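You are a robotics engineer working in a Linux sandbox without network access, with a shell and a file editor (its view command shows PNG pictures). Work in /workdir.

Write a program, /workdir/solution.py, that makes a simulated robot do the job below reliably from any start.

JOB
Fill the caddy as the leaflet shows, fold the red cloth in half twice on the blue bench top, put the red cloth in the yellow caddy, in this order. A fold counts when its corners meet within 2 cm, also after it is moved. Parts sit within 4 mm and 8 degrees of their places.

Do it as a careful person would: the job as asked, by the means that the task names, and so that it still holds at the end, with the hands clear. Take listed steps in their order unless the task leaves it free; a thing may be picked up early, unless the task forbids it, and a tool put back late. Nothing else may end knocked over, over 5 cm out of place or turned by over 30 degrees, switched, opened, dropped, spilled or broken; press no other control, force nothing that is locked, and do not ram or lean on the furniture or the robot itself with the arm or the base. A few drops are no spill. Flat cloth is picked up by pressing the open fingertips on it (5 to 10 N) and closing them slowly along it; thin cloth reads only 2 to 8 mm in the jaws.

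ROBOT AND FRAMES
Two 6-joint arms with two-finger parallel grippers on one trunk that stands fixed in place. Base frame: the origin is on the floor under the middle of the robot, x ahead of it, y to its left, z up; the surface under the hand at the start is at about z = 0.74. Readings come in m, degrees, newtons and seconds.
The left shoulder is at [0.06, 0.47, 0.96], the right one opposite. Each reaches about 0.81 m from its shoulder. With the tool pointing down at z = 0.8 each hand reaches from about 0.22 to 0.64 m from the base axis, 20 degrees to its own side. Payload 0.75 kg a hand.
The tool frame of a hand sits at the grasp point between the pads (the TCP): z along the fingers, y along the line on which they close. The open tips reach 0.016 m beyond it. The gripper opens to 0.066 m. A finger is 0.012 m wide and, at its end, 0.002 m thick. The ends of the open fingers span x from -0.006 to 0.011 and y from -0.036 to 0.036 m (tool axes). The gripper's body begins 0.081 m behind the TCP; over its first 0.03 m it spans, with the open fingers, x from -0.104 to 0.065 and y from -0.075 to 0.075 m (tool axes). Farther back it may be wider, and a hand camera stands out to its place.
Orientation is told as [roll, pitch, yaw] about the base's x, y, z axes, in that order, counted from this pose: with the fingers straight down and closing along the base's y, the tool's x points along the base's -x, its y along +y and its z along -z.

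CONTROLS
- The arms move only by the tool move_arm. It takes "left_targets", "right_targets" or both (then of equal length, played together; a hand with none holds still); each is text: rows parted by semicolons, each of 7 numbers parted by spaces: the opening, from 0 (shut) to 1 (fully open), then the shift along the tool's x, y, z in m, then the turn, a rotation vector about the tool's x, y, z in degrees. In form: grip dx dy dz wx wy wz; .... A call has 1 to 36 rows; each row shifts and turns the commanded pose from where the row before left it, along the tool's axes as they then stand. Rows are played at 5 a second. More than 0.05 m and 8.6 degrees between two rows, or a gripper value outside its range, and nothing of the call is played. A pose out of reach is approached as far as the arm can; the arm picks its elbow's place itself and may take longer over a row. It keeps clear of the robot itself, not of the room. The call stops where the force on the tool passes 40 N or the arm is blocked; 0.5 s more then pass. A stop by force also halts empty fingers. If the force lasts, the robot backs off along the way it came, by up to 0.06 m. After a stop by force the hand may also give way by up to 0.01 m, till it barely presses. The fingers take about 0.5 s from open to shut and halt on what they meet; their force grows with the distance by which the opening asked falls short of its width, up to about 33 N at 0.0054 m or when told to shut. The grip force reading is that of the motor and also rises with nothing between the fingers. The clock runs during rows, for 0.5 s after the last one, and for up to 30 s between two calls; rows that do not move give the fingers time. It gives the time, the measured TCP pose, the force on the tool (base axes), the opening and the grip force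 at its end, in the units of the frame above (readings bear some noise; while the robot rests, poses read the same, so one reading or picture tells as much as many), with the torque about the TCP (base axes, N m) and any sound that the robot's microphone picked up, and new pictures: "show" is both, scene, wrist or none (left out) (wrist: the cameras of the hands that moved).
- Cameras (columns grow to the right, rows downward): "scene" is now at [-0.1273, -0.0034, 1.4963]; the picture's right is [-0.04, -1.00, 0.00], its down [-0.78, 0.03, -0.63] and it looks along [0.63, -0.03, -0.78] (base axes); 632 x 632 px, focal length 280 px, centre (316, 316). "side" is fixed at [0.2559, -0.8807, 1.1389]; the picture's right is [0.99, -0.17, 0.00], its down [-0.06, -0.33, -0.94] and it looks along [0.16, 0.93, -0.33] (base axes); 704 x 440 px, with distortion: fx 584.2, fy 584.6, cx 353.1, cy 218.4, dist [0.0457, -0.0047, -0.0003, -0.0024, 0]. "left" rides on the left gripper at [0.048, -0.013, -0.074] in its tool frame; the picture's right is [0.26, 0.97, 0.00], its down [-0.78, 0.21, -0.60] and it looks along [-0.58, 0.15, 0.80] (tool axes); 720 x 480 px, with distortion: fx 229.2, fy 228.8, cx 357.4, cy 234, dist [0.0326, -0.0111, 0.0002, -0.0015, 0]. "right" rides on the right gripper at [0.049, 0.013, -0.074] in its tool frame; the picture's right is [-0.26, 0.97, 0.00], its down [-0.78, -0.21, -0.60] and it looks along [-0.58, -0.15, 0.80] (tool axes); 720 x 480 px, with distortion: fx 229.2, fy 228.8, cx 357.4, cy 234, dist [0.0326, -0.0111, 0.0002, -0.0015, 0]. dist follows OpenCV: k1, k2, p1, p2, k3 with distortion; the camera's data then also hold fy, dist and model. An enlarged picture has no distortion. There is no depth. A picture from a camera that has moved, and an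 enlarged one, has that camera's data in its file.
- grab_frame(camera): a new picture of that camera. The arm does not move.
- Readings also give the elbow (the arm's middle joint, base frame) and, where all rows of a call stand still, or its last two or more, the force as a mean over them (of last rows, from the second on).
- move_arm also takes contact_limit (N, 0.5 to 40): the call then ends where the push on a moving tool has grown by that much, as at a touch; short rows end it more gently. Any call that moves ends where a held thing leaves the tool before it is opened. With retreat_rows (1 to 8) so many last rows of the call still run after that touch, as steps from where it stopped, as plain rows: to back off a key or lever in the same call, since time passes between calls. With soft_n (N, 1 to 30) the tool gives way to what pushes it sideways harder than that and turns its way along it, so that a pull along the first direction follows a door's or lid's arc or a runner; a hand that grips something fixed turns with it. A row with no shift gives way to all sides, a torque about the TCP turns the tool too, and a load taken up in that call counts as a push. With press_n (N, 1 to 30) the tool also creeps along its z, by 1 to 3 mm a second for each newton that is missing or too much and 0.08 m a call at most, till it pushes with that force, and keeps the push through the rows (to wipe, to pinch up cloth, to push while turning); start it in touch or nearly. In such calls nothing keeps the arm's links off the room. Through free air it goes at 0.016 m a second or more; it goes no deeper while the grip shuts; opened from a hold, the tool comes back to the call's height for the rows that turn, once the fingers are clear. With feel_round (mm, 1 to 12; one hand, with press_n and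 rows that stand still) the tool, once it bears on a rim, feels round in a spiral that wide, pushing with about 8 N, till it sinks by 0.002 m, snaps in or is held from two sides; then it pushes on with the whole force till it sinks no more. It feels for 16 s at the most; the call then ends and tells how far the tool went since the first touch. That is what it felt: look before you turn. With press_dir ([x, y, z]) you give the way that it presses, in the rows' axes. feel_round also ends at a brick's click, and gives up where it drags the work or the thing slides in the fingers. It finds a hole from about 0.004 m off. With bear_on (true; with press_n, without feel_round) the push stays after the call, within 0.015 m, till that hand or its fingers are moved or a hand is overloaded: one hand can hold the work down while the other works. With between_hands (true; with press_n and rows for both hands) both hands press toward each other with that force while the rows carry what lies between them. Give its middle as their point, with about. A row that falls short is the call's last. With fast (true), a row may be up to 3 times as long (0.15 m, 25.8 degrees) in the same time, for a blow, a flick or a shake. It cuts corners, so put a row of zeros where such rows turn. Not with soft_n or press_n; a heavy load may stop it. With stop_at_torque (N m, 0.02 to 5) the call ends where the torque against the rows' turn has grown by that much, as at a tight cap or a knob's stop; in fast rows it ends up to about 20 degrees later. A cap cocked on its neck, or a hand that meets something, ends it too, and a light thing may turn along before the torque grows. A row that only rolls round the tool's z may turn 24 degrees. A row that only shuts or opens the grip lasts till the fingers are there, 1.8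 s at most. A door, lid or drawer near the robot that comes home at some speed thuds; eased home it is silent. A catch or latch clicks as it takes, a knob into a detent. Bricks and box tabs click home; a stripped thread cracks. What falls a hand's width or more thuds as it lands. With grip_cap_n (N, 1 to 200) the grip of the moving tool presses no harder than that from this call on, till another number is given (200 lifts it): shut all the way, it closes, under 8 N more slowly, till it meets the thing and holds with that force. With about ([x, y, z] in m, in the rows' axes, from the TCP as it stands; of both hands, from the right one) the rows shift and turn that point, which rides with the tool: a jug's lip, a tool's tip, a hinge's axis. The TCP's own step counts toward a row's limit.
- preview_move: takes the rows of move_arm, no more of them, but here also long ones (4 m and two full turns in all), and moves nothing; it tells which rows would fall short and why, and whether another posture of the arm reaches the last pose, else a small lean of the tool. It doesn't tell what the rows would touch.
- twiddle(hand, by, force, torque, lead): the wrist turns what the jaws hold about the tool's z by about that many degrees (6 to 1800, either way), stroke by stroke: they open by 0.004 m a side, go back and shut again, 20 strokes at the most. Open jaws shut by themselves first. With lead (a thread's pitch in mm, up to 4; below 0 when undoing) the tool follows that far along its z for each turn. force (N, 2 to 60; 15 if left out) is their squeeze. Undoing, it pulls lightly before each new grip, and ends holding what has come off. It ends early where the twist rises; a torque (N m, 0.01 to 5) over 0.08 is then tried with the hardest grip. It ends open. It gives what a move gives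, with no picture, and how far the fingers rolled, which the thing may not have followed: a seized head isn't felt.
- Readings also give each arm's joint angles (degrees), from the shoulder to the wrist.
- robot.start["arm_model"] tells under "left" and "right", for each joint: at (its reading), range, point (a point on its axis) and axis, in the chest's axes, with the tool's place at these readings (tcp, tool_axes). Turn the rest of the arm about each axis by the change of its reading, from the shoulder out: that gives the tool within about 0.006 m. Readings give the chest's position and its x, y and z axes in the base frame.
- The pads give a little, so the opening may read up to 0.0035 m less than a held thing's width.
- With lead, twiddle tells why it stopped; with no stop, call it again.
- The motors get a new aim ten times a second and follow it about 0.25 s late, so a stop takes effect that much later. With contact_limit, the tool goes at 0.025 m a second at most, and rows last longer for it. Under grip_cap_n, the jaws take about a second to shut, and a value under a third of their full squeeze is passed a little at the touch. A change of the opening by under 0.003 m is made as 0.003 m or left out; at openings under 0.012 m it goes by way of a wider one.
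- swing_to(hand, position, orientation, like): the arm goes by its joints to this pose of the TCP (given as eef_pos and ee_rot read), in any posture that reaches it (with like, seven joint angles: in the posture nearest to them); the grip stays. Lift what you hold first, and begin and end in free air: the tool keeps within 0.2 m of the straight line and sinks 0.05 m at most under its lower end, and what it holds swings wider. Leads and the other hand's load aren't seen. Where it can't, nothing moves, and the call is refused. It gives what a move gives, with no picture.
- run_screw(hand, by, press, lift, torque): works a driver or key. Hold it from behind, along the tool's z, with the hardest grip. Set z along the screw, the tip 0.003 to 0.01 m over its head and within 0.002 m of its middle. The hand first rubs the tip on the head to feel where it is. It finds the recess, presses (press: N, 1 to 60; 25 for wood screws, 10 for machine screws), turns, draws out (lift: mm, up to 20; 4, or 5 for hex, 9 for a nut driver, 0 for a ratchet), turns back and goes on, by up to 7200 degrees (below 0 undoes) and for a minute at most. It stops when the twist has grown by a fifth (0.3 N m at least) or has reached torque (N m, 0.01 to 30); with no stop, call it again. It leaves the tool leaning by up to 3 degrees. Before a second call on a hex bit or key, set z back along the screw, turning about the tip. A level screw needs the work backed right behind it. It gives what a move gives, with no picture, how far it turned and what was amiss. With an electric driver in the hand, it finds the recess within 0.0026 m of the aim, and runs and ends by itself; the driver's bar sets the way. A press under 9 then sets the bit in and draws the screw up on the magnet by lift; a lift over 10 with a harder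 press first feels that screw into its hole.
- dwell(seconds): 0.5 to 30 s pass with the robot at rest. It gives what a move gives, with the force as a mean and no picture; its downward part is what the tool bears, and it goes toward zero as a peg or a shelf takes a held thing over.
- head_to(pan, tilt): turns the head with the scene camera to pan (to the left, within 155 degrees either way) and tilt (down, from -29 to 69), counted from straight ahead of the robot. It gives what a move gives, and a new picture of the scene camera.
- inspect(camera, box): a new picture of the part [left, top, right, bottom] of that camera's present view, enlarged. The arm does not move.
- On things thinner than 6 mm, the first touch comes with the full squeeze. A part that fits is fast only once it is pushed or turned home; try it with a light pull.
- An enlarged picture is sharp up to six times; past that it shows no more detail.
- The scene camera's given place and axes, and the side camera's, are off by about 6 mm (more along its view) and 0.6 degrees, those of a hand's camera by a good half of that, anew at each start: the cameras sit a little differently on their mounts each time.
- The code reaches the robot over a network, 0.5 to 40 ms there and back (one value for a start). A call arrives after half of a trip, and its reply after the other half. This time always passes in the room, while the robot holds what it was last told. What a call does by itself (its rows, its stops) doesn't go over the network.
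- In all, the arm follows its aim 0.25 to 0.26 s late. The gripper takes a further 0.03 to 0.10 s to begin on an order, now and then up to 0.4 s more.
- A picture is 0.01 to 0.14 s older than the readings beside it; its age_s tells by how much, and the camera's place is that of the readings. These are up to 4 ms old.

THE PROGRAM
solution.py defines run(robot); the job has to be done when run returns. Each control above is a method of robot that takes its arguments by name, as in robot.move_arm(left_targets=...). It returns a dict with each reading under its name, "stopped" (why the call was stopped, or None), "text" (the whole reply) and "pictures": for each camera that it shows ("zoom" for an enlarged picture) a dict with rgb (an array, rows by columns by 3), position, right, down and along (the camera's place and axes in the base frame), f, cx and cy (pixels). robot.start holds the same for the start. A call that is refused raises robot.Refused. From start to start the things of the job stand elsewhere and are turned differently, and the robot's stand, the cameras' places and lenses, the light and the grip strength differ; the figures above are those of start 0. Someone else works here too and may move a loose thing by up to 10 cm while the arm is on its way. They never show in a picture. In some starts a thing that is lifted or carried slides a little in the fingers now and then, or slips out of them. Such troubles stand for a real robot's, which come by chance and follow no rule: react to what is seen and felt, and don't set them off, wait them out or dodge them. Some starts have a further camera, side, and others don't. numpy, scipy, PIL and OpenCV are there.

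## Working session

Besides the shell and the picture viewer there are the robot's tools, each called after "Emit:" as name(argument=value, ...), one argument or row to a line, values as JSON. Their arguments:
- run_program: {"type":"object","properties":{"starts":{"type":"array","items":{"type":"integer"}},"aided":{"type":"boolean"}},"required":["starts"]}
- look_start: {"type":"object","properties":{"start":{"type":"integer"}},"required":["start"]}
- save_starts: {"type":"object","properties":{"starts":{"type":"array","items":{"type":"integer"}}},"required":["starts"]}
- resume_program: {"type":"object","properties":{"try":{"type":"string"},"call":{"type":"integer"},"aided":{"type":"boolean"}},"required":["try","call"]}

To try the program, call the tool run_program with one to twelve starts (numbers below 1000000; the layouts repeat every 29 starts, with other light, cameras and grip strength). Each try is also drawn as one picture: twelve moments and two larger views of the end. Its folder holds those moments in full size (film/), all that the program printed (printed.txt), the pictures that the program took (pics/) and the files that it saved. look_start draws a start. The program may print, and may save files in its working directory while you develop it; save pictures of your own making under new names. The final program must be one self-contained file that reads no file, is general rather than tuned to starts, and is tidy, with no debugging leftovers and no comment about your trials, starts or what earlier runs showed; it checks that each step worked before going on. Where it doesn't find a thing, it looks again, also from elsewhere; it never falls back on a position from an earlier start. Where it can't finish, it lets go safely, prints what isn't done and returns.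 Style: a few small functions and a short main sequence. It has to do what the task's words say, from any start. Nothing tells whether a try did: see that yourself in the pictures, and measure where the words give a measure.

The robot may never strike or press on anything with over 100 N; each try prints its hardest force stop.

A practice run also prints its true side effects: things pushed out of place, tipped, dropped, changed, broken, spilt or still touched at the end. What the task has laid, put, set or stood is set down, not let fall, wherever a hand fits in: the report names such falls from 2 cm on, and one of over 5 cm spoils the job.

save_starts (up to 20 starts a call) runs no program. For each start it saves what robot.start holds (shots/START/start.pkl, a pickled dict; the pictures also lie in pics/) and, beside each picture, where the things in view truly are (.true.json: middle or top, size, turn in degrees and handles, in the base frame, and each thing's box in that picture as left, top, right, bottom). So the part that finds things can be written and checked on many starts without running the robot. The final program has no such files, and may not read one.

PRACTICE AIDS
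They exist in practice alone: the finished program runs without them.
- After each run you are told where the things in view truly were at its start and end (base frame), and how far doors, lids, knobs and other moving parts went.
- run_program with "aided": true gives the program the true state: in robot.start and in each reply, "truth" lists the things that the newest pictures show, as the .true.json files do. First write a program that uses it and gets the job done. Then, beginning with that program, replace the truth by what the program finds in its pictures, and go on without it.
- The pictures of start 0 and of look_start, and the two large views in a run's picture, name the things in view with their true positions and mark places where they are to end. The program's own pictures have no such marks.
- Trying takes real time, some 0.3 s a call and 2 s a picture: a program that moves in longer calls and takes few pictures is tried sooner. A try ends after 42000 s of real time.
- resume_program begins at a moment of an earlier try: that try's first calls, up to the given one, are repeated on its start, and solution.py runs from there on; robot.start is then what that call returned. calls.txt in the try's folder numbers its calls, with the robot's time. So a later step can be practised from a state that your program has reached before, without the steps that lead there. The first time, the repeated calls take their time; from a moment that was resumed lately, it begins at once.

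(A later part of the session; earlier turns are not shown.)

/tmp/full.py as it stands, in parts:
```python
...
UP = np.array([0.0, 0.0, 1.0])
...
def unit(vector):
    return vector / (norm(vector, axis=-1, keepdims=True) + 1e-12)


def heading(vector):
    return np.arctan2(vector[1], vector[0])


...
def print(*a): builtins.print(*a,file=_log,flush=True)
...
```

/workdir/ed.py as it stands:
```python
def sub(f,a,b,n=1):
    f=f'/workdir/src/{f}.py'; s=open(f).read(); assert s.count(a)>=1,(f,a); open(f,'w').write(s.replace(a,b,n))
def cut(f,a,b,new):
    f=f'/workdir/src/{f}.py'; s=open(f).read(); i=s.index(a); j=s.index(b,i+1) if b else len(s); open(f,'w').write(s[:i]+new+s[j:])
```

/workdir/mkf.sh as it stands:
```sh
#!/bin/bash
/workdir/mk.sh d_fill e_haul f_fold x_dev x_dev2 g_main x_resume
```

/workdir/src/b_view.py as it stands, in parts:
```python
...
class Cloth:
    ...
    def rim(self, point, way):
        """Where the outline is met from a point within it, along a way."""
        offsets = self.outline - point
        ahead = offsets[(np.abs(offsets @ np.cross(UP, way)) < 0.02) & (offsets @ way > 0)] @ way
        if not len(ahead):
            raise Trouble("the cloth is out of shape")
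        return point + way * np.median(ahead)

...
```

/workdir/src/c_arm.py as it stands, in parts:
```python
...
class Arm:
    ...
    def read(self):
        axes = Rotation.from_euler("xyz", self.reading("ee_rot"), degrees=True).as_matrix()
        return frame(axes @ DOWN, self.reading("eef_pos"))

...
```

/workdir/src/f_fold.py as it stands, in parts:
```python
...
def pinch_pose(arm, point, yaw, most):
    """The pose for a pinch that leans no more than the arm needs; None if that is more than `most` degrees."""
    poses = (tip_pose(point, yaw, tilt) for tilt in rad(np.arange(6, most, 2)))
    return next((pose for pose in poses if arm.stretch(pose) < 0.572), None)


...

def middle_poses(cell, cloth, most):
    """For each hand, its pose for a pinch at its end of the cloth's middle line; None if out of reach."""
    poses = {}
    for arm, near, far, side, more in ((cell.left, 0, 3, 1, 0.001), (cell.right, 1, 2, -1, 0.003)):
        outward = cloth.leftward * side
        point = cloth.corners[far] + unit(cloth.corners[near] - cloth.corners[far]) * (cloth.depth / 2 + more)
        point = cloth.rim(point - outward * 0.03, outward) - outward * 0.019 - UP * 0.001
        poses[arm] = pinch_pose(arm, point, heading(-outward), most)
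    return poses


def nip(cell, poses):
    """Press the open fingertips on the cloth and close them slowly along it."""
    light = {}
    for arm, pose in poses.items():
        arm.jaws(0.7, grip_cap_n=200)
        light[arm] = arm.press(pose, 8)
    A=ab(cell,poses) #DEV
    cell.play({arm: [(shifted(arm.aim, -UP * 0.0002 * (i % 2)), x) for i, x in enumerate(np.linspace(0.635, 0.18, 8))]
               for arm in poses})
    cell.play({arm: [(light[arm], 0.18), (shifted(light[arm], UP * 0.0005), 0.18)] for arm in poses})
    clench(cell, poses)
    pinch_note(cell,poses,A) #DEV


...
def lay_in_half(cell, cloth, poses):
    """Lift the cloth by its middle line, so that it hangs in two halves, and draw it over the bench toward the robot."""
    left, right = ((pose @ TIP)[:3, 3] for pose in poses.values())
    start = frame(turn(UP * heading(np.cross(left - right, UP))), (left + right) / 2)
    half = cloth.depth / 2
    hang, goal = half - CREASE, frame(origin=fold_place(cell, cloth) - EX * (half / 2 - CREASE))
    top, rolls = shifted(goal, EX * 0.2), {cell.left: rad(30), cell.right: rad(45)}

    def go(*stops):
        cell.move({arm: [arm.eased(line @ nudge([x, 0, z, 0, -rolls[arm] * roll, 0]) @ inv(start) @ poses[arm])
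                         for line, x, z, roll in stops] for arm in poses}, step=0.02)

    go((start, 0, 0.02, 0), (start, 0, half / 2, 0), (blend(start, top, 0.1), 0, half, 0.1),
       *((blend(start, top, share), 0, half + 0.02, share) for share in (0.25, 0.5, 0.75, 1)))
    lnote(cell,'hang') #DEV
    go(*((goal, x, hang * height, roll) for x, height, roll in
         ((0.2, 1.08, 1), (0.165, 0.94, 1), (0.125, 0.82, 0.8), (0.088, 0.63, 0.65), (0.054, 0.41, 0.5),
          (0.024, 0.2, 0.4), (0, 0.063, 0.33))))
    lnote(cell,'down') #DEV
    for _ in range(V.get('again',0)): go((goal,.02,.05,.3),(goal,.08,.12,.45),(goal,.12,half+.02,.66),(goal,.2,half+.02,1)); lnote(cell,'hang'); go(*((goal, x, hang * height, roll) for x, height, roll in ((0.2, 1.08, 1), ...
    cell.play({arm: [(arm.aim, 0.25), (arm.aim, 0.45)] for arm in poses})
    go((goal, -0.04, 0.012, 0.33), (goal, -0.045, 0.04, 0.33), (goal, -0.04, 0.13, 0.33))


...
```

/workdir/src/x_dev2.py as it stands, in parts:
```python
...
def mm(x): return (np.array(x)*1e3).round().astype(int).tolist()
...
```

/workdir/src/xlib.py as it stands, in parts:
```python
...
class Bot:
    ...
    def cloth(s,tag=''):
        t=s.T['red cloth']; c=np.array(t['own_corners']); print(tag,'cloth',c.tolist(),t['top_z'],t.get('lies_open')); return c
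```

```bash
cd /workdir && cat > /tmp/e.py <<'EOF'
from ed import *
cut('f_fold','def middle_poses(','def nip(','''def middle_poses(cell, cloth, most):
    """For each hand, its pose for a pinch at its end of the cloth's middle line; None if out of reach.
    On a skew cloth the line is turned a little, which brings the corners closer together."""
    poses, skew = {}, np.clip((cloth.corners[[3, 2]] - cloth.corners[[0, 1]]).mean(0) @ cloth.leftward, -0.015, 0.015)
    print('skew',mm(skew)) #DEV
    for arm, near, far, side, more in ((cell.left, 0, 3, 1, -0.0005), (cell.right, 1, 2, -1, 0.004)):
        outward, nearward = cloth.leftward * side, unit(cloth.corners[near] - cloth.corners[far])
        point = cloth.corners[far] + nearward * (cloth.depth / 2 + more + side * skew / 4)
        point = cloth.rim(point - outward * 0.03, outward) - outward * 0.019 - UP * 0.001
        poses[arm] = pinch_pose(arm, point, heading(-outward), most)
    return poses


''')
s=open('/workdir/src/f_fold.py').read()
s='\n'.join(l for l in s.split('\n') if "V.get('again'" not in l)
open('/workdir/src/f_fold.py','w').write(s)
EOF
PYTHONPATH=/workdir python3 /tmp/e.py; ./mkf.sh; cat sm.py; cat src/d_fill.py
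```

```text
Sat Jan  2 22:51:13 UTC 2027
# sm.py run: one summary per try
import sys,glob,re
for d in sorted(glob.glob(f'runs/{sys.argv[1]}_*'),key=lambda d:int(d.split('start')[1])):
    L=open(d+'/log.txt').read().split('\n'); k=int(d.split('start')[1]); o=[]; last=None; hauls=0
    for l in L:
        if l.startswith('C '): last=l
        S=lambda: re.search(r' S (\d+)',last)[1]
        if l.startswith('stood'): o.append('~'+l.split()[1][:2]+l.split()[-1][:-1])
        elif l.startswith('felt-in'): o.append('%'+l.split()[1][:2]+('+' if float(l.split()[2])<12 else '-'))
        elif l.startswith('SAVE fill'): o.append('FILL@%d'%float(l.split()[2]))
        elif l.startswith('Q '): o.append('Q'+'/'.join(re.findall(r'=(-?\d+)',l)))
        elif l.startswith('SAVE fold1'): o.append('f1:'+'/'.join(re.search(r'pairs (\d+) (\d+)',last).groups()))
        elif l.startswith('F fold2'): o.append('d'+re.search(r' d (\[.*?\])',l)[1].replace(' ',''))
        elif l.startswith('SAVE fold '): o.append('f2:'+S())
        elif l.startswith('haul '): o.append('h')
        elif l.startswith('brink') and 'f2' in ''.join(o): o.append('turn:'+S())
        elif l.startswith(('C hang','C laid','C in')): o.append(l.split()[1]+':'+S())
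        elif l.startswith('C bay'): o.append('bay:'+S()+re.search(r"'inF', (\[.*?\])",l.split("'inF', ")[0]+"'inF', "+'[0]')[1][:0])
        elif l.startswith('STOP') and 'sank' not in l: o.append('{'+l[5:45]+'}')
        elif 'trying again' in l: o.append('<'+l.split(';')[0][4:50]+'>')
        elif l.startswith(('Stopped','The job')): o.append(l.split('. Not')[0][:70])
    print(k,'L%d'%(k%29),re.sub(r'( h\b)+',lambda m:' %dh'%(len(m[0])//2),' '.join(o)))
# ---------------------------------------------------------------- filling the caddy

CARRY = 0.135                       # how far a part is lifted to pass over the others


def corners_round(part, pose, margin):
    reach = part.radius + margin
    return apply(pose, list(itertools.product((-reach, reach), (-reach, reach), (-0.01, part.height + 0.005))))


def seat(caddy, part):
    """A part's pose in its hole."""
    return caddy @ frame(origin=(*HOLES[part.name][:2], FLOOR))


def grasp(part, foot, yaw, tilt):
    return tool_pose(foot + UP * part.grip, yaw, tilt)


def work_area(cell):
    y = cell.caddy[1, 3]
    return np.array(list(itertools.product((0.2, 0.7), (y - 0.36, y + 0.5), (BENCH, BENCH + 0.12))))


def overview(cell):
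    """A scene picture of the work area; if the caddy has been moved, it is found anew."""
    cell.clear()
    if abs(cell.reply["head pan, tilt"][0]) > 5:
        cell.turn_head(0)
    view, corners = cell.scene(work_area(cell)), caddy_corners(cell.caddy)
    eye, _, met = fit_caddy(view, cell.caddy, (0.003, 0.005))
    keep('over',view,cell.right,PARTS[0],T=dict(TRUTH),G=getattr(cell,'G',None)) #DEV
    print('over',met.sum(),np.abs(view.pixel(corners, eye) - view.pixel(corners)).max().round(1)) #DEV
    if met.sum() < 80 or np.abs(view.pixel(corners, eye) - view.pixel(corners)).max() > 3:
        survey(cell)
        view = cell.scene(work_area(cell))
    return view


def lookouts(cell, view):
    """Pictures to search in, each with its camera: the scene's, then the hands' from above."""
    yield view, cell.scene
    for arm, y in ((cell.right, cell.caddy[1, 3]), (cell.left, cell.caddy[1, 3] + 0.35)):
        point = np.array([0.3, np.clip(y, arm.shoulder[1] - 0.4, arm.shoulder[1] + 0.4), 1.1])
        arm.swing(tool_pose(point, 0, rad(15)))
        yield arm.look(work_area(cell)), arm.look
        arm.park()


def seated(cell, part):
    """Whether a part's cap shows where it belongs, to one of the cameras."""
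    goal = seat(cell.caddy, part)
    for _, camera in lookouts(cell, None):
        view = camera(corners_round(part, goal, 0.03))
        cover = coverage(view, colours(view) == part.cap, goal[None, :3, 3],
                         np.linspace(part.cap_foot + 0.003, part.height, 5), np.linspace(-0.6, 0.6, 5) * part.cap_radius)
        print('seated',part.name,cover,err(cell,part,goal)) #DEV
        if cover[0] > 0.18:
            return True
    return False


def locate(cell, view, part):
    """The pose of a standing part. In its stand a pen may lean; it is then taken as upright under its top."""
    for view, camera in lookouts(cell, view):
        for guess in find_part(view, part):
            close = camera(corners_round(part, guess, 0.03))
            for lean in (0.003, 0.06):
                pose, share = fit_part(close, part, guess, (0.012, 0.012, 0.003, lean, lean))
                keep('cand',close,cell.right,part,fit=pose,G=getattr(cell,'G',None)) #DEV
                print('cand',part.name,lean,round(share,2),pose[:3,3],pose[:2,2]) #DEV
                if share > 0.47:
                    return frame(origin=apply(pose, UP * part.height) - UP * part.height)
    raise Trouble(f"the {part.name} isn't seen standing anywhere")


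def awkwardness(arm, part, foot, yaw, tilt):
    """How awkward it is to hold a standing part in this way; inf if the arm can't."""
    pose = grasp(part, foot, yaw, tilt)
    swerve, stretch = np.arccos(np.cos(yaw - arm.bearing(foot))), arm.stretch(shifted(pose, UP * 0.04))
    bend = arm.bend(pose @ frame(origin=(0, 0, -0.055)))
    if swerve > rad(160) - 2 * tilt * (tilt > rad(20)) or not 0.2 + 0.25 * np.sin(tilt) < stretch <= STRETCH or bend < 0.12:
        return np.inf
    to_eye = unit(((pose @ arm.mount)[:3, 3] - foot)[:2])
    ways = [(seat(arm.cell.caddy, other)[:3, 3] - foot)[:2] for other in PARTS[:PARTS.index(part)]]
    hidden = any(norm(way) < 0.055 and unit(way) @ to_eye > 0.7 for way in ways)
    strain = 10 * max(0, stretch - 0.555) + 2 * max(0, 0.35 - bend)
    return tilt + swerve * (0.05 + tilt) + strain + hidden


def plan(arm, part, start, goal, tilts):
    """The least awkward way to move a part between two points: (awkwardness, tilt, yaw to take, yaw to set down)."""
    yaws, ways = rad(np.arange(0, 360, 10)), []
    for tilt in rad(tilts):
        costs = np.array([[awkwardness(arm, part, foot, yaw, tilt) for yaw in yaws] for foot in (start, goal)])
        ways.append((costs.min(1).sum(), tilt, *yaws[costs.argmin(1)]))
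    return min(ways)


def free_spots(cell, view):
    """Points of the bench and of the caddy's bay with nothing near them."""
    tones = colours(view)
    bench = np.array(list(itertools.product(np.arange(0.28, 0.56, 0.02), np.arange(-0.7, 0.3, 0.02), [BENCH])))
    bay = apply(cell.caddy, list(itertools.product((-0.09, -0.06, -0.03), (-0.08, -0.04, 0, 0.04, 0.08), [FLOOR])))
    round_them = [along(angle) * reach for angle in rad(np.arange(0, 360, 20)) for reach in (0.01, 0.022, 0.034)]
    return np.concatenate([spots[sample(np.float32(tones == colour), view.pixel(spots[:, None] + round_them)).min(1) > 0.5]
                           for spots, colour in ((bench, "bench"), (bay, "yellow"))])


def choose_move(cell, spots, part, foot):
    """Arm, goal and way: into the hole if that can be done, else to a better place on the bench."""
    goal = seat(cell.caddy, part)
    for arm in (cell.right, cell.left):
        way = plan(arm, part, foot, goal[:3, 3], range(0, 31, 5))
        if way[0] < np.inf and (arm is cell.right or arm.stretch(grasp(part, goal[:3, 3], way[3], way[1])) < 0.56):
            return arm, goal, way
    top = UP * (part.grip + 0.04)
    arm = min(cell.arms, key=lambda arm: arm.least_tilt(foot + top) + (arm is cell.left) * 0.1)

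    def by_way_of(spot):
        """The lean that the move to a spot needs, and how awkward it is to set down there and to take up again."""
        tilt, again = max(arm.least_tilt(at + top) for at in (foot, spot)), cell.right.least_tilt(spot + top)
        if tilt + again == np.inf:
            return np.inf, tilt
        return (min(awkwardness(arm, part, spot, arm.bearing(spot) + swerve, tilt) for swerve in (-0.5, 0, 0.5))
                + 2 * awkwardness(cell.right, part, spot, cell.right.bearing(spot), again)
                + 0.2 * norm(spot - foot) + 5 * max(0, 0.33 - spot[0])), tilt

    costs, tilts = np.reshape([by_way_of(spot) for spot in spots], (-1, 2)).T
    for i in np.argsort(costs)[:np.isfinite(costs).sum()]:
        way = plan(arm, part, foot, spots[i], np.degrees(tilts[i]) + np.arange(0, 7, 2))
        if way[0] < np.inf:
            return arm, frame(origin=spots[i]), way
    raise Trouble(f"no arm can move the {part.name}")


def take(arm, part, pose, yaw, tilt):
    """Grip a standing part by its cap and lift it."""
    hover = grasp(part, pose[:3, 3], yaw, tilt) @ frame(origin=(0, 0, -0.055))
    arm.swing(arm.raised(hover, 0.06))
    arm.grip = 2 * part.cap_radius / 0.066 + 0.33
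    arm.move(hover)
    view = arm.look(corners_round(part, pose, 0.025))
    seen, share = fit_part(view, part, pose, (0.015, 0.015, 0.009, 0.02, 0.02))
    if share < 0.55:
        seen, share = fit_part(view, part, pose, (0.027, 0.027, 0.012, 0.03, 0.03))
    keep('take',view,arm,part,fit=seen,guess=pose) #DEV
    print('take',part.name,arm.side,round(share,2),(gap(pose,seen)*U).round(1)) #DEV
    if share < 0.45:
        raise Trouble(f"the {part.name} is no longer there")
    goal = grasp(part, seen[:3, 3] + (seen[:3, 2] - UP) * part.grip, yaw, tilt) @ frame(origin=(-0.0015, 0, 0))
    arm.move(goal @ frame(origin=(0, 0, -0.012)), step=0.02)
    arm.settle(goal, 0.0025, 3)
    arm.jaws(*np.arange(arm.grip - 0.07, (2 * part.cap_radius - 0.002) / 0.066, -0.055), 0, 0, grip_cap_n=25)
    say(arm,'shut',goal) #DEV
    if not 2 * part.cap_radius - 0.005 < arm.reading("finger_gap") < 2 * part.radius + 0.004:
        raise Trouble(f"the fingers missed the {part.name}")
    hand = arm.hand()
    arm.held = inv(hand) @ frame(pose[:3, :3], seen[:3, 3])
    arm.move(shifted(hand, UP * 0.034), arm.raised(hand, CARRY), step=0.015)


def sight_held(arm, part, sightings, points=()):
    """Measure how the part lies in the fingers, in a picture that also holds the points.
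    Reflections and edges behind it can mislead, so the sighting nearest to the others counts."""
    hand = arm.hand()
    view = arm.look([*corners_round(part, hand @ arm.held, 0.02), *points])
    pose, share = fit_part(view, part, hand @ arm.held, (0.004, 0.004, 0.004, 0.03, 0.03))
    slid, more = fit_part(view, part, hand @ arm.held, (0.008, 0.008, 0.02, 0.25, 0.25))
    print('held',TRUTH.get(N[part.name],{}).get('tilt'),round(share,2),round(more,2),(twist(inv(hand@arm.held)@pose)*U).round(1),(twist(inv(hand@arm.held)@slid)*U).round(1),'foot',(apply(inv(hand),pose[:3,3])*1e3).round(1),'cap',(apply(inv(hand)@pose,UP*part.grip)*1e3).round(1)) #DEV
    keep('held',view,arm,part,fit=pose,guess=hand@arm.held) #DEV
    if max(share, more) < 0.45:
        raise Trouble(f"the {part.name} isn't seen in the fingers")
    if more > share + 0.12:
        sightings.clear()
        pose = slid
    sightings.insert(0, inv(hand) @ pose)
    arm.held = min(sightings, key=lambda held: sum(norm((held - other)[:3, 3]) for other in sightings))
    return view


def sight_hole(arm, part, goal, sightings):
    """Look at the held part over the caddy. Gives its seat as the arm would go to it, if enough of the caddy shows."""
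    caddy = arm.cell.caddy
    view = sight_held(arm, part, sightings, corners_round(part, seat(caddy, part), 0.04)[::2] + UP * RIM)
    eye, _, met = fit_caddy(view, caddy)
    print('hole',met.sum(),(gap(view.pose,eye)*U).round(1),((seat(view.pose @ inv(eye) @ caddy, part)-goal)[:3,3]*1e3).round(1)) #DEV
    return seat(view.pose @ inv(eye) @ caddy, part) if met.sum() >= 20 else goal


def upright(arm, goal, yaw):
    """The tool's pose, at about that yaw, that stands the held part on the goal."""
    pose = goal @ inv(arm.held)
    return goal @ frame(turn(UP * (yaw + np.pi / 2 - heading(pose[:, 1])))) @ inv(arm.held)


def lower(arm, goal, mouth):
    """Lower the held part's foot to the goal, or till it meets something; it is brought dead on line
    at the height of the hole's mouth. Gives the height that is left."""
    lagging, foot = 0, (arm.hand() @ arm.held)[:3, 3]
    for _ in range(40):
        miss, height = goal[:3, 3] - foot, foot[2] - goal[2, 3]
        if height < 0.001 or lagging > 0.0045:
            break
        inside = height < mouth - 0.005
        off_line = 0 < height - mouth < 0.005 and norm(miss[:2]) > 0.0006 and lagging < 0.002
        drop = min(height, 0.005) if inside else 0 if off_line else 0.002
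        due = foot + arm.creep(arm.held[:3, 3], np.r_[miss[:2] * (0 if inside else 0.8), -drop])
        foot = (arm.hand() @ arm.held)[:3, 3]
        lagging = max(0, 0.9 * lagging + foot[2] - due[2])
        print('  low',((foot-goal[:3,3])*1e3).round(1),drop,round(lagging*1e3,1),arm.reading('force')) #DEV
    return foot[2] - goal[2, 3]


def let_go(arm, room):
    """Open by so much and withdraw."""
    arm.jaws(*np.minimum((np.r_[0.003, 0.007, room] + arm.reading("finger_gap")) / 0.066, 1))
    arm.held, hand = None, arm.hand()
    arm.move(arm.raised(hand, 0.035), arm.raised(hand, 0.09), step=0.015)


def feel_in(arm, goal):
    """Feel round for the hole with a part that bears on its rim. Gives the height that is left."""
    arm.cell.call("move_arm", **{f"{arm.side}_targets": "0 0 0 0 0 0 0; 0 0 0 0 0 0 0"},
                  press_n=5, feel_round=4, press_dir=(-arm.hand()[2, :3]).tolist())
    arm.aim, arm.stopped = arm.read(), True
    return (arm.hand() @ arm.held - goal)[2, 3]


def insert(arm, part, yaw):
    """Put the held part into its hole."""
    goal, mouth = seat(arm.cell.caddy, part), RIM - FLOOR
    arm.carry(arm.raised(upright(arm, goal, yaw), CARRY))
    for attempt in range(4):
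        sightings = [arm.held]
        for height in (0.055, 0.035 - 0.004 * attempt, 0.012):
            arm.move(arm.raised(upright(arm, goal, yaw), mouth + height), step=0.015)
            goal = sight_hole(arm, part, goal, sightings)
        left = lower(arm, goal, mouth)
        print('left',part.name,round(left*1e3,1)) #DEV
        if left > 0.012:
            left = feel_in(arm, goal)
            print('felt-in',part.name,round(left*1e3,1)) #DEV
        if left < 0.012:
            return let_go(arm, 0.011)
        arm.move(arm.raised(arm.hand(), 0.03), step=0.01)
    raise Trouble(f"the {part.name} doesn't go into its hole")


def stand(arm, part, goal, yaw):
    """Stand the held part on the bench."""
    arm.carry(arm.raised(upright(arm, goal, yaw), CARRY))
    sightings = [arm.held]
    for height in (0.06, 0.03):
        arm.move(arm.raised(upright(arm, goal, yaw), height), step=0.015)
        with contextlib.suppress(Trouble):
            sight_held(arm, part, sightings)
    arm.move(shifted(upright(arm, goal, yaw), UP * 0.014), step=0.015)
    lower(arm, frame(origin=(*(arm.hand() @ arm.held)[:2, 3], goal[2, 3] - 0.02)), -1)
    if TRUTH: arm.cell.scene(corners_round(part,goal,.03)); print('stood',part.name,err(arm.cell,part,goal)) #DEV
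    let_go(arm, 0.028)


def recover(arm, part, spots):
    """After a mishap: stand what the hand still holds on a free spot, and withdraw."""
    with contextlib.suppress(Trouble):
        if arm.held is not None and arm.reading("finger_gap") > 0.008:
            hand = arm.hand()
            arm.move(arm.raised(hand, 0.034), arm.raised(hand, 0.08), step=0.015)
            for spot in sorted(spots, key=lambda spot: norm(spot - hand[:3, 3])):
                if arm.reaches(shifted(upright(arm, frame(origin=spot), arm.bearing(spot)), UP * 0.04)):
                    return stand(arm, part, frame(origin=spot), arm.bearing(spot))
    if arm.held is not None and arm.reading("finger_gap") > 0.008:
        raise Trouble(f"the {part.name} can't be put down")
    let_go(arm, 0.015)


def stow(cell, part):
    """Bring a part into its hole, by way of the bench where no one grip reaches both places."""
    view = overview(cell)
    for _ in range(7):
        spots, pose = free_spots(cell, view), locate(cell, view, part)
        print('loc',part.name,pose[:3,3],err(cell,part,pose)) #DEV
        arm, goal, (_, tilt, yaw, end_yaw) = choose_move(cell, spots, part, pose[:3, 3])
        print('plan',arm.side,goal[:3,3],np.degrees([tilt,yaw,end_yaw]).round()) #DEV
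        direct = np.allclose(goal, seat(cell.caddy, part))
        try:
            take(arm, part, pose, yaw, tilt)
            insert(arm, part, end_yaw) if direct else stand(arm, part, goal, end_yaw)
        except Trouble as trouble:
            print(f"{trouble}; trying again")
            recover(arm, part, spots)
            direct = False
        view = overview(cell)
        if direct and seated(cell, part):
            return
        cell.clear()
    raise Trouble(f"the {part.name} isn't in its hole")


def fill(cell):
    for part in PARTS:
        stow(cell, part)
```

Emit:
run_program(
  starts=[19,20,21,22,23,28,5,8,10,13,24,26],
  aided=true,
)

```text
start 19: the program ran to its end; ended at 800 s after 655 calls; force stops 0; side effects: none; picture: runs/103_start19/film.png
truly, at the start (base frame, m): red capped bottle middle [0.289, -0.35, 0.782], turned 92.0 degrees; green capped bottle middle [0.371, -0.133, 0.782], turned 115.0 degrees; blue capped bottle middle [0.24, -0.276, 0.782], turned -91.0 degrees; purple capped bottle middle [0.265, -0.432, 0.782], turned -9.0 degrees; small spirit bottle middle [0.232, -0.227, 0.785], turned -100.0 degrees; thermometer case middle [0.604, -0.099, 0.807], turned -100.0 degrees; black labelling marker middle [0.612, -0.052, 0.807], turned -100.0 degrees; red cloth middle [0.418, 0.088, 0.741], its own corners [[0.254, 0.279, 0.741], [0.274, -0.103, 0.742], [0.573, -0.097, 0.741], [0.553, 0.285, 0.741]], 100% lying open; blue bench top top [0.56, 0.005, 0.74], turned -90.0 degrees; yellow caddy top [0.509, -0.32, 0.745], turned -172.0 degrees; yellow caddy middle [0.481, -0.324, 0.757], turned -172.0 degrees; pen stand middle [0.608, -0.076, 0.755], turned -100.0 degrees; leaflet middle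 [0.769, 0.062, 0.873], turned -94.0 degrees
truly, at the end (base frame, m): red capped bottle middle [0.371, -0.237, 0.787], turned 90.0 degrees; green capped bottle middle [0.376, -0.284, 0.787], turned 88.0 degrees; blue capped bottle middle [0.382, -0.33, 0.787], turned -124.0 degrees; purple capped bottle middle [0.387, -0.377, 0.787], turned -15.0 degrees; small spirit bottle middle [0.391, -0.414, 0.789], turned -141.0 degrees; thermometer case middle [0.412, -0.442, 0.807], turned -73.0 degrees; black labelling marker middle [0.378, -0.447, 0.808], turned -139.0 degrees; red cloth middle [0.51, -0.322, 0.757], its own corners [[0.587, -0.386, 0.753], [0.578, -0.396, 0.746], [0.6, -0.409, 0.746], [0.603, -0.376, 0.749]], 26% lying open; blue bench top top [0.56, 0.005, 0.74], turned -90.0 degrees; yellow caddy top [0.509, -0.321, 0.745], turned -173.0 degrees

start 20: the program ran to its end; ended at 792 s after 661 calls; force stops 0; side effects: none; picture: runs/103_start20/film.png
truly, at the start (base frame, m): red capped bottle middle [0.25, -0.37, 0.782], turned -162.0 degrees; green capped bottle middle [0.357, -0.086, 0.782], turned -113.0 degrees; blue capped bottle middle [0.317, -0.362, 0.782], turned -67.0 degrees; purple capped bottle middle [0.346, -0.226, 0.782], turned -123.0 degrees; small spirit bottle middle [0.342, -0.148, 0.785], turned -35.0 degrees; thermometer case middle [0.61, -0.069, 0.807], turned -84.0 degrees; black labelling marker middle [0.606, -0.021, 0.807], turned -84.0 degrees; red cloth middle [0.397, 0.171, 0.741], its own corners [[0.242, 0.369, 0.741], [0.245, -0.014, 0.742], [0.543, -0.021, 0.741], [0.541, 0.361, 0.741]], 100% lying open; blue bench top top [0.56, 0.055, 0.74], turned -90.0 degrees; yellow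 caddy top [0.567, -0.257, 0.745], turned 178.0 degrees; yellow caddy middle [0.539, -0.256, 0.757], turned 178.0 degrees; pen stand middle [0.608, -0.045, 0.755], turned -84.0 degrees
truly, at the end (base frame, m): red capped bottle middle [0.457, -0.156, 0.787], turned -147.0 degrees; green capped bottle middle [0.453, -0.204, 0.787], turned -126.0 degrees; blue capped bottle middle [0.448, -0.25, 0.787], turned -35.0 degrees; purple capped bottle middle [0.443, -0.297, 0.787], turned -150.0 degrees; small spirit bottle middle [0.441, -0.335, 0.789], turned -57.0 degrees; thermometer case middle [0.455, -0.366, 0.807], turned -107.0 degrees; black labelling marker middle [0.42, -0.363, 0.808], turned -107.0 degrees; red cloth middle [0.577, -0.301, 0.753], its own corners [[0.655, -0.372, 0.759], [0.638, -0.392, 0.753], [0.64, -0.393, 0.762], [0.653, -0.373, 0.758]], 25% lying open; blue bench top top [0.56, 0.055, 0.74], turned -90.0 degrees; yellow caddy top [0.575, -0.267, 0.745], turned 175.0 degrees

start 21: the program ran to its end; ended at 639 s after 579 calls; force stops 0; side effects: none; picture: runs/103_start21/film.png
truly, at the start (base frame, m): red capped bottle middle [0.276, -0.443, 0.782], turned 178.0 degrees; green capped bottle middle [0.284, -0.244, 0.782], turned 101.0 degrees; blue capped bottle middle [0.326, -0.587, 0.782], turned 141.0 degrees; purple capped bottle middle [0.334, -0.172, 0.782], turned 89.0 degrees; small spirit bottle middle [0.439, -0.173, 0.785], turned -179.0 degrees; thermometer case middle [0.614, -0.236, 0.807], turned -87.0 degrees; black labelling marker middle [0.612, -0.188, 0.807], turned -87.0 degrees; red cloth middle [0.377, 0.079, 0.741], its own corners [[0.209, 0.266, 0.741], [0.237,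 -0.115, 0.742], [0.536, -0.102, 0.741], [0.508, 0.278, 0.741]], 100% lying open; blue bench top top [0.56, -0.045, 0.74], turned -90.0 degrees; yellow caddy top [0.447, -0.434, 0.745], turned 91.0 degrees; yellow caddy middle [0.447, -0.406, 0.757], turned 91.0 degrees; pen stand middle [0.613, -0.212, 0.755], turned -87.0 degrees
truly, at the end (base frame, m): red capped bottle middle [0.558, -0.316, 0.787], turned 141.0 degrees; green capped bottle middle [0.511, -0.314, 0.787], turned 128.0 degrees; blue capped bottle middle [0.464, -0.314, 0.787], turned -129.0 degrees; purple capped bottle middle [0.417, -0.312, 0.787], turned 55.0 degrees; small spirit bottle middle [0.38, -0.313, 0.789], turned 168.0 degrees; thermometer case middle [0.35, -0.329, 0.807], turned -79.0 degrees; black labelling marker middle [0.35, -0.294, 0.807], turned -90.0 degrees; red cloth middle [0.449, -0.458, 0.757], its own corners [[0.365, -0.534, 0.752], [0.374, -0.523, 0.746], [0.365, -0.524, 0.748], [0.369, -0.527, 0.75]], 24% lying open; blue bench top top [0.56, -0.045, 0.74], turned -90.0 degrees; yellow caddy top [0.457, -0.441, 0.745], turned 89.0 degrees

start 22: the program ran to its end; ended at 764 s after 654 calls; force stops 0; side effects: none; picture: runs/103_start22/film.png
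truly, at the start (base frame, m): red capped bottle middle [0.297, -0.306, 0.782], turned -107.0 degrees; green capped bottle middle [0.274, -0.135, 0.782], turned -90.0 degrees; blue capped bottle middle [0.319, -0.209, 0.782], turned -173.0 degrees; purple capped bottle middle [0.34, -0.522, 0.782], turned 178.0 degrees; small spirit bottle middle [0.29, -0.4, 0.785], turned 161.0 degrees; thermometer case middle [0.663, -0.127, 0.807], turned -81.0 degrees; black labelling marker middle [0.655, -0.08, 0.807], turned -81.0 degrees; red cloth middle [0.388, 0.114, 0.741], its own corners [[0.209, 0.29, 0.741], [0.261, -0.089, 0.742], [0.558, -0.057, 0.741], [0.506, 0.321, 0.741]], 100% lying open; blue bench top top [0.56, 0.005, 0.74], turned -90.0 degrees; yellow caddy top [0.554, -0.321, 0.745], turned 172.0 degrees; yellow caddy middle [0.526, -0.317, 0.757], turned 172.0 degrees; pen stand middle [0.659, -0.104, 0.755], turned -81.0 degrees; leaflet middle [0.727, 0.201, 0.873], turned -99.0 degrees
truly, at the end (base frame, m): red capped bottle middle [0.459, -0.202, 0.787], turned -122.0 degrees; green capped bottle middle [0.45, -0.249, 0.787], turned -139.0 degrees; blue capped bottle middle [0.44, -0.296, 0.787], turned 150.0 degrees; purple capped bottle middle [0.431, -0.341, 0.787], turned -155.0 degrees; small spirit bottle middle [0.425, -0.379, 0.789], turned 156.0 degrees; thermometer case middle [0.436, -0.412, 0.807], turned -90.0 degrees; black labelling marker middle [0.402, -0.405, 0.807], turned -66.0 degrees; red cloth middle [0.572, -0.332, 0.754], its own corners [[0.627, -0.428, 0.751], [0.627, -0.424, 0.746], [0.623, -0.43, 0.746], [0.625, -0.423, 0.75]], 26% lying open; blue bench top top [0.56, 0.005, 0.74], turned -90.0 degrees; yellow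 caddy top [0.565, -0.325, 0.745], turned 169.0 degrees

start 23: the program ran to its end; ended at 681 s after 599 calls; force stops 0; side effects: none; picture: runs/103_start23/film.png
truly, at the start (base frame, m): red capped bottle middle [0.268, -0.536, 0.782], turned 158.0 degrees; green capped bottle middle [0.476, -0.12, 0.782], turned 154.0 degrees; blue capped bottle middle [0.276, -0.342, 0.782], turned -62.0 degrees; purple capped bottle middle [0.237, -0.421, 0.782], turned -87.0 degrees; small spirit bottle middle [0.385, -0.136, 0.785], turned 146.0 degrees; thermometer case middle [0.615, -0.082, 0.807], turned -71.0 degrees; black labelling marker middle [0.599, -0.037, 0.807], turned -71.0 degrees; red cloth middle [0.385, 0.134, 0.741], its own corners [[0.227, 0.329, 0.741], [0.236, -0.053, 0.742], [0.534, -0.055, 0.741], [0.526, 0.327, 0.741]], 100% lying open; blue bench top top [0.56, 0.005, 0.74], turned -90.0 degrees; yellow caddy top [0.453, -0.36, 0.745], turned 12.0 degrees; pen stand middle [0.607, -0.06, 0.755], turned -71.0 degrees; yellow caddy middle [0.48, -0.354, 0.757], turned 12.0 degrees; leaflet middle [0.773, 0.085, 0.873], turned -90.0 degrees
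truly, at the end (base frame, m): red capped bottle middle [0.599, -0.431, 0.787], turned -176.0 degrees; green capped bottle middle [0.589, -0.386, 0.787], turned 125.0 degrees; blue capped bottle middle [0.579, -0.34, 0.787], turned -82.0 degrees; purple capped bottle middle [0.568, -0.293, 0.787], turned -86.0 degrees; small spirit bottle middle [0.559, -0.257, 0.789], turned 120.0 degrees; thermometer case middle [0.536, -0.232, 0.807], turned -70.0 degrees; black labelling marker middle [0.57, -0.224, 0.807], turned -140.0 degrees; red cloth middle [0.433, -0.341, 0.754], its own corners [[0.337, -0.286, 0.752], [0.34, -0.296, 0.746], [0.338, -0.291, 0.747], [0.342, -0.291, 0.75]], 25% lying open; blue bench top top [0.56, 0.005, 0.74], turned -90.0 degrees; yellow caddy top [0.452, -0.363, 0.745], turned 13.0 degrees

start 28: the program ran to its end; ended at 726 s after 599 calls; force stops 0; side effects: none; picture: runs/103_start28/film.png
truly, at the start (base frame, m): red capped bottle middle [0.336, -0.406, 0.782], turned -97.0 degrees; green capped bottle middle [0.446, -0.541, 0.782], turned -136.0 degrees; blue capped bottle middle [0.352, -0.308, 0.782], turned -153.0 degrees; purple capped bottle middle [0.453, -0.121, 0.782], turned -34.0 degrees; small spirit bottle middle [0.337, -0.247, 0.785], turned 89.0 degrees; thermometer case middle [0.589, -0.17, 0.807], turned -99.0 degrees; black labelling marker middle [0.596, -0.122, 0.807], turned -99.0 degrees; red cloth middle [0.419, 0.154, 0.741], its own corners [[0.247, 0.337, 0.741], [0.284, -0.044, 0.742], [0.582, -0.024, 0.741], [0.545, 0.356, 0.741]], 100% lying open; blue bench top top [0.56, 0.005, 0.74], turned -90.0 degrees; yellow caddy top [0.593, -0.339, 0.745], turned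 -178.0 degrees; pen stand middle [0.593, -0.146, 0.755], turned -99.0 degrees; yellow caddy middle [0.565, -0.34, 0.757], turned -178.0 degrees; leaflet middle [0.758, 0.078, 0.873], turned -88.0 degrees
truly, at the end (base frame, m): red capped bottle middle [0.478, -0.241, 0.787], turned -73.0 degrees; green capped bottle middle [0.476, -0.288, 0.787], turned -114.0 degrees; blue capped bottle middle [0.475, -0.335, 0.787], turned -172.0 degrees; purple capped bottle middle [0.474, -0.383, 0.787], turned -69.0 degrees; small spirit bottle middle [0.473, -0.42, 0.789], turned 48.0 degrees; thermometer case middle [0.49, -0.451, 0.807], turned -127.0 degrees; black labelling marker middle [0.456, -0.449, 0.808], turned -130.0 degrees; red cloth middle [0.607, -0.355, 0.754], its own corners [[0.687, -0.427, 0.752], [0.685, -0.425, 0.746], [0.688, -0.427, 0.748], [0.681, -0.427, 0.749]], 26% lying open; blue bench top top [0.56, 0.005, 0.74], turned -90.0 degrees; yellow caddy top [0.603, -0.344, 0.745], turned 179.0 degrees

start 5: the program ran to its end; ended at 907 s after 754 calls; force stops 0; side effects: none; picture: runs/103_start5/film.png
truly, at the start (base frame, m): red capped bottle middle [0.425, -0.064, 0.782], turned -15.0 degrees; green capped bottle middle [0.255, -0.274, 0.782], turned 129.0 degrees; blue capped bottle middle [0.324, -0.402, 0.782], turned 24.0 degrees; purple capped bottle middle [0.341, -0.031, 0.782], turned 10.0 degrees; small spirit bottle middle [0.258, -0.141, 0.785], turned -146.0 degrees; thermometer case middle [0.545, -0.059, 0.807], turned -55.0 degrees; black labelling marker middle [0.518, -0.02, 0.807], turned -55.0 degrees; red cloth middle [0.401, 0.272, 0.741], its own corners [[0.262, 0.482, 0.741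], [0.234, 0.1, 0.742], [0.531, 0.069, 0.741], [0.559, 0.45, 0.741]], 100% lying open; blue bench top top [0.56, 0.105, 0.74], turned -90.0 degrees; yellow caddy top [0.507, -0.285, 0.745], turned 81.0 degrees; yellow caddy middle [0.511, -0.257, 0.757], turned 81.0 degrees; pen stand middle [0.531, -0.039, 0.755], turned -55.0 degrees
truly, at the end (base frame, m): red capped bottle middle [0.63, -0.178, 0.787], turned 1.0 degrees; green capped bottle middle [0.585, -0.17, 0.787], turned 123.0 degrees; blue capped bottle middle [0.539, -0.161, 0.787], turned 66.0 degrees; purple capped bottle middle [0.491, -0.153, 0.787], turned -27.0 degrees; small spirit bottle middle [0.456, -0.145, 0.789], turned -177.0 degrees; thermometer case middle [0.422, -0.157, 0.807], turned -67.0 degrees; black labelling marker middle [0.428, -0.123, 0.808], turned -67.0 degrees; red cloth middle [0.488, -0.296, 0.752], its own corners [[0.394, -0.351, 0.751], [0.406, -0.354, 0.746], [0.394, -0.349, 0.747], [0.395, -0.353, 0.75]], 27% lying open; blue bench top top [0.56, 0.105, 0.74], turned -90.0 degrees; yellow caddy top [0.509, -0.286, 0.745], turned 79.0 degrees; blue cool pack middle [0.31, -0.905, 0.748], turned -6.0 degrees

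start 8: the program ran to its end; ended at 781 s after 696 calls; force stops 0; side effects: none; picture: runs/103_start8/film.png
truly, at the start (base frame, m): red capped bottle middle [0.301, -0.214, 0.782], turned -134.0 degrees; green capped bottle middle [0.348, 0.022, 0.782], turned -23.0 degrees; blue capped bottle middle [0.331, -0.366, 0.782], turned 43.0 degrees; purple capped bottle middle [0.292, -0.295, 0.782], turned -166.0 degrees; small spirit bottle middle [0.321, -0.09, 0.785], turned 96.0 degrees; thermometer case middle [0.649, 0.074, 0.807], turned -92.0 degrees; black labelling marker middle [0.65, 0.122, 0.807], turned -92.0 degrees; red cloth middle [0.459, 0.298, 0.741], its own corners [[0.291, 0.485, 0.741], [0.32, 0.103, 0.742], [0.618, 0.117, 0.741], [0.589, 0.498, 0.741]], 100% lying open; blue bench top top [0.61, 0.155, 0.74], turned -90.0 degrees; yellow caddy top [0.575, -0.189, 0.745], turned -130.0 degrees; pen stand middle [0.65, 0.098, 0.755], turned -92.0 degrees; yellow caddy middle [0.557, -0.21, 0.757], turned -130.0 degrees
truly, at the end (base frame, m): red capped bottle middle [0.418, -0.222, 0.787], turned -145.0 degrees; green capped bottle middle [0.452, -0.253, 0.787], turned -52.0 degrees; blue capped bottle middle [0.488, -0.283, 0.787], turned 43.0 degrees; purple capped bottle middle [0.525, -0.314, 0.787], turned 173.0 degrees; small spirit bottle middle [0.554, -0.337, 0.789], turned 56.0 degrees; thermometer case middle [0.587, -0.344, 0.807], turned -121.0 degrees; black labelling marker middle [0.563, -0.369, 0.808], turned -161.0 degrees; red cloth middle [0.537, 0.16, 0.742], its own corners [[0.393, 0.355, 0.741], [0.396, -0.022, 0.742], [0.676, 0.005, 0.743], [0.678, 0.341, 0.741]], 91% lying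 open; blue bench top top [0.61, 0.155, 0.74], turned -90.0 degrees; yellow caddy top [0.575, -0.189, 0.745], turned -130.0 degrees; blue cool pack middle [0.36, -0.855, 0.748], turned -6.0 degrees

start 10: the program ran to its end; ended at 319 s after 305 calls; force stops 0; side effects: none; picture: runs/103_start10/film.png
truly, at the start (base frame, m): red capped bottle middle [0.289, -0.432, 0.782], turned -123.0 degrees; green capped bottle middle [0.248, -0.049, 0.782], turned 91.0 degrees; blue capped bottle middle [0.25, -0.113, 0.782], turned 57.0 degrees; purple capped bottle middle [0.268, -0.302, 0.782], turned 114.0 degrees; small spirit bottle middle [0.303, -0.028, 0.785], turned 63.0 degrees; thermometer case middle [0.599, -0.004, 0.807], turned -94.0 degrees; black labelling marker middle [0.602, 0.044, 0.807], turned -94.0 degrees; red cloth middle [0.41, 0.204, 0.741], its own corners [[0.246, 0.395, 0.741], [0.266, 0.012, 0.742], [0.565, 0.019, 0.741], [0.545, 0.401, 0.741]], 100% lying open; blue bench top top [0.56, 0.105, 0.74], turned -90.0 degrees; yellow caddy top [0.455, -0.172, 0.745], turned -90.0 degrees; yellow caddy middle [0.455, -0.2, 0.757], turned -90.0 degrees; pen stand middle [0.601, 0.02, 0.755], turned -94.0 degrees
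truly, at the end (base frame, m): red capped bottle middle [0.356, -0.3, 0.787], turned -104.0 degrees; green capped bottle middle [0.402, -0.3, 0.787], turned 51.0 degrees; blue capped bottle middle [0.45, -0.3, 0.787], turned 17.0 degrees; purple capped bottle middle [0.497, -0.3, 0.787], turned 96.0 degrees; small spirit bottle middle [0.534, -0.3, 0.789], turned -26.0 degrees; thermometer case middle [0.457, -0.107, 0.807], turned -55.0 degrees; black labelling marker middle [0.602, 0.044, 0.807], turned -94.0 degrees; red cloth middle [0.41, 0.204, 0.741], its own corners [[0.246, 0.395, 0.741], [0.266, 0.012, 0.742], [0.565, 0.019, 0.741], [0.545, 0.401, 0.741]], 100% lying open; blue bench top top [0.56, 0.105, 0.74], turned -90.0 degrees; yellow caddy top [0.455, -0.172, 0.745], turned -90.0 degrees; blue cool pack middle [0.31, -0.905, 0.748], turned -6.0 degrees

start 13: the program ran to its end; ended at 1113 s after 956 calls; force stops 0; side effects: none; picture: runs/103_start13/film.png
truly, at the start (base frame, m): red capped bottle middle [0.283, -0.189, 0.782], turned -89.0 degrees; green capped bottle middle [0.312, -0.008, 0.782], turned -150.0 degrees; blue capped bottle middle [0.361, -0.354, 0.782], turned -113.0 degrees; purple capped bottle middle [0.32, -0.129, 0.782], turned 176.0 degrees; small spirit bottle middle [0.489, 0.02, 0.785], turned 104.0 degrees; thermometer case middle [0.65, 0.046, 0.807], turned -92.0 degrees; black labelling marker middle [0.651, 0.094, 0.807], turned -92.0 degrees; red cloth middle [0.447, 0.284, 0.741], its own corners [[0.285, 0.476, 0.741], [0.302, 0.094, 0.742], [0.6, 0.098, 0.741], [0.583, 0.479, 0.741]], 100% lying open; blue bench top top [0.61, 0.155, 0.74], turned -90.0 degrees; yellow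 caddy top [0.505, -0.122, 0.745], turned -90.0 degrees; pen stand middle [0.651, 0.07, 0.755], turned -92.0 degrees; yellow caddy middle [0.505, -0.15, 0.757], turned -90.0 degrees
truly, at the end (base frame, m): red capped bottle middle [0.409, -0.244, 0.787], turned -116.0 degrees; green capped bottle middle [0.456, -0.242, 0.787], turned 180.0 degrees; blue capped bottle middle [0.503, -0.241, 0.787], turned -107.0 degrees; purple capped bottle middle [0.55, -0.239, 0.787], turned 136.0 degrees; small spirit bottle middle [0.587, -0.237, 0.789], turned 108.0 degrees; thermometer case middle [0.616, -0.218, 0.807], turned 172.0 degrees; black labelling marker middle [0.617, -0.253, 0.808], turned -143.0 degrees; red cloth middle [0.52, -0.102, 0.755], its own corners [[0.594, -0.023, 0.758], [0.585, -0.019, 0.746], [0.594, -0.019, 0.746], [0.59, -0.023, 0.753]], 25% lying open; blue bench top top [0.61, 0.155, 0.74], turned -90.0 degrees; yellow caddy top [0.503, -0.113, 0.745], turned -88.0 degrees; blue cool pack middle [0.36, -0.855, 0.748], turned -6.0 degrees

start 24: the program ran to its end; ended at 786 s after 670 calls; force stops 0; side effects: none; picture: runs/103_start24/film.png
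truly, at the start (base frame, m): red capped bottle middle [0.28, -0.271, 0.782], turned 38.0 degrees; green capped bottle middle [0.263, -0.107, 0.782], turned -157.0 degrees; blue capped bottle middle [0.361, -0.404, 0.782], turned 89.0 degrees; purple capped bottle middle [0.434, -0.023, 0.782], turned 118.0 degrees; small spirit bottle middle [0.528, -0.03, 0.785], turned 12.0 degrees; thermometer case middle [0.597, 0.017, 0.807], turned -102.0 degrees; black labelling marker middle [0.607, 0.064, 0.807], turned -102.0 degrees; red cloth middle [0.386, 0.219, 0.741], its own corners [[0.214, 0.403, 0.741], [0.25, 0.022, 0.742], [0.548, 0.041, 0.741], [0.512, 0.421, 0.741]], 100% lying open; blue bench top top [0.56, 0.105, 0.74], turned -90.0 degrees; yellow caddy top [0.51, -0.223, 0.745], turned 166.0 degrees; yellow caddy middle [0.483, -0.216, 0.757], turned 166.0 degrees
truly, at the end (base frame, m): red capped bottle middle [0.437, -0.09, 0.787], turned -1.0 degrees; green capped bottle middle [0.419, -0.134, 0.787], turned 175.0 degrees; blue capped bottle middle [0.404, -0.178, 0.787], turned 106.0 degrees; purple capped bottle middle [0.385, -0.221, 0.787], turned 85.0 degrees; small spirit bottle middle [0.372, -0.257, 0.789], turned -1.0 degrees; thermometer case middle [0.377, -0.291, 0.807], turned -77.0 degrees; black labelling marker middle [0.345, -0.279, 0.808], turned -146.0 degrees; red cloth middle [0.516, -0.232, 0.755], its own corners [[0.563, -0.331, 0.752], [0.571, -0.32, 0.746], [0.561, -0.332, 0.748], [0.564, -0.327, 0.75]], 25% lying open; blue bench top top [0.56, 0.105, 0.74], turned -90.0 degrees; yellow caddy top [0.52, -0.228, 0.745], turned 159.0 degrees; blue cool pack middle [0.31, -0.905, 0.748], turned -6.0 degrees

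start 26: the program ran to its end; ended at 746 s after 603 calls; force stops 0; side effects: none; picture: runs/103_start26/film.png
truly, at the start (base frame, m): red capped bottle middle [0.277, -0.309, 0.782], turned 68.0 degrees; green capped bottle middle [0.304, -0.063, 0.782], turned 6.0 degrees; blue capped bottle middle [0.363, -0.399, 0.782], turned 19.0 degrees; purple capped bottle middle [0.257, -0.128, 0.782], turned -160.0 degrees; small spirit bottle middle [0.481, -0.031, 0.785], turned 89.0 degrees; thermometer case middle [0.607, -0.023, 0.807], turned -87.0 degrees; black labelling marker middle [0.605, 0.024, 0.807], turned -87.0 degrees; red cloth middle [0.414, 0.266, 0.741], its own corners [[0.259, 0.464, 0.741], [0.261, 0.082, 0.742], [0.56, 0.074, 0.741], [0.558, 0.456, 0.741]], 100% lying open; blue bench top top [0.56, 0.105, 0.74], turned -90.0 degrees; yellow caddy top [0.445, -0.22, 0.745], turned 0.0 degrees; yellow caddy middle [0.473, -0.22, 0.757], turned 0.0 degrees; pen stand middle [0.606, 0.001, 0.755], turned -87.0 degrees
truly, at the end (base frame, m): red capped bottle middle [0.564, -0.324, 0.787], turned 46.0 degrees; green capped bottle middle [0.564, -0.275, 0.787], turned -25.0 degrees; blue capped bottle middle [0.566, -0.23, 0.787], turned 42.0 degrees; purple capped bottle middle [0.568, -0.182, 0.787], turned 166.0 degrees; small spirit bottle middle [0.568, -0.145, 0.789], turned 68.0 degrees; thermometer case middle [0.55, -0.115, 0.807], turned -82.0 degrees; black labelling marker middle [0.586, -0.116, 0.808], turned -139.0 degrees; red cloth middle [0.433, -0.21, 0.755], its own corners [[0.362, -0.129, 0.751], [0.361, -0.133, 0.746], [0.377, -0.119, 0.747], [0.358, -0.139, 0.748]], 24% lying open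; blue bench top top [0.56, 0.105, 0.74], turned -90.0 degrees; yellow caddy top [0.438, -0.22, 0.745], turned -2.0 degrees; blue cool pack middle [0.31, -0.905, 0.748], turned -6.0 degrees
```

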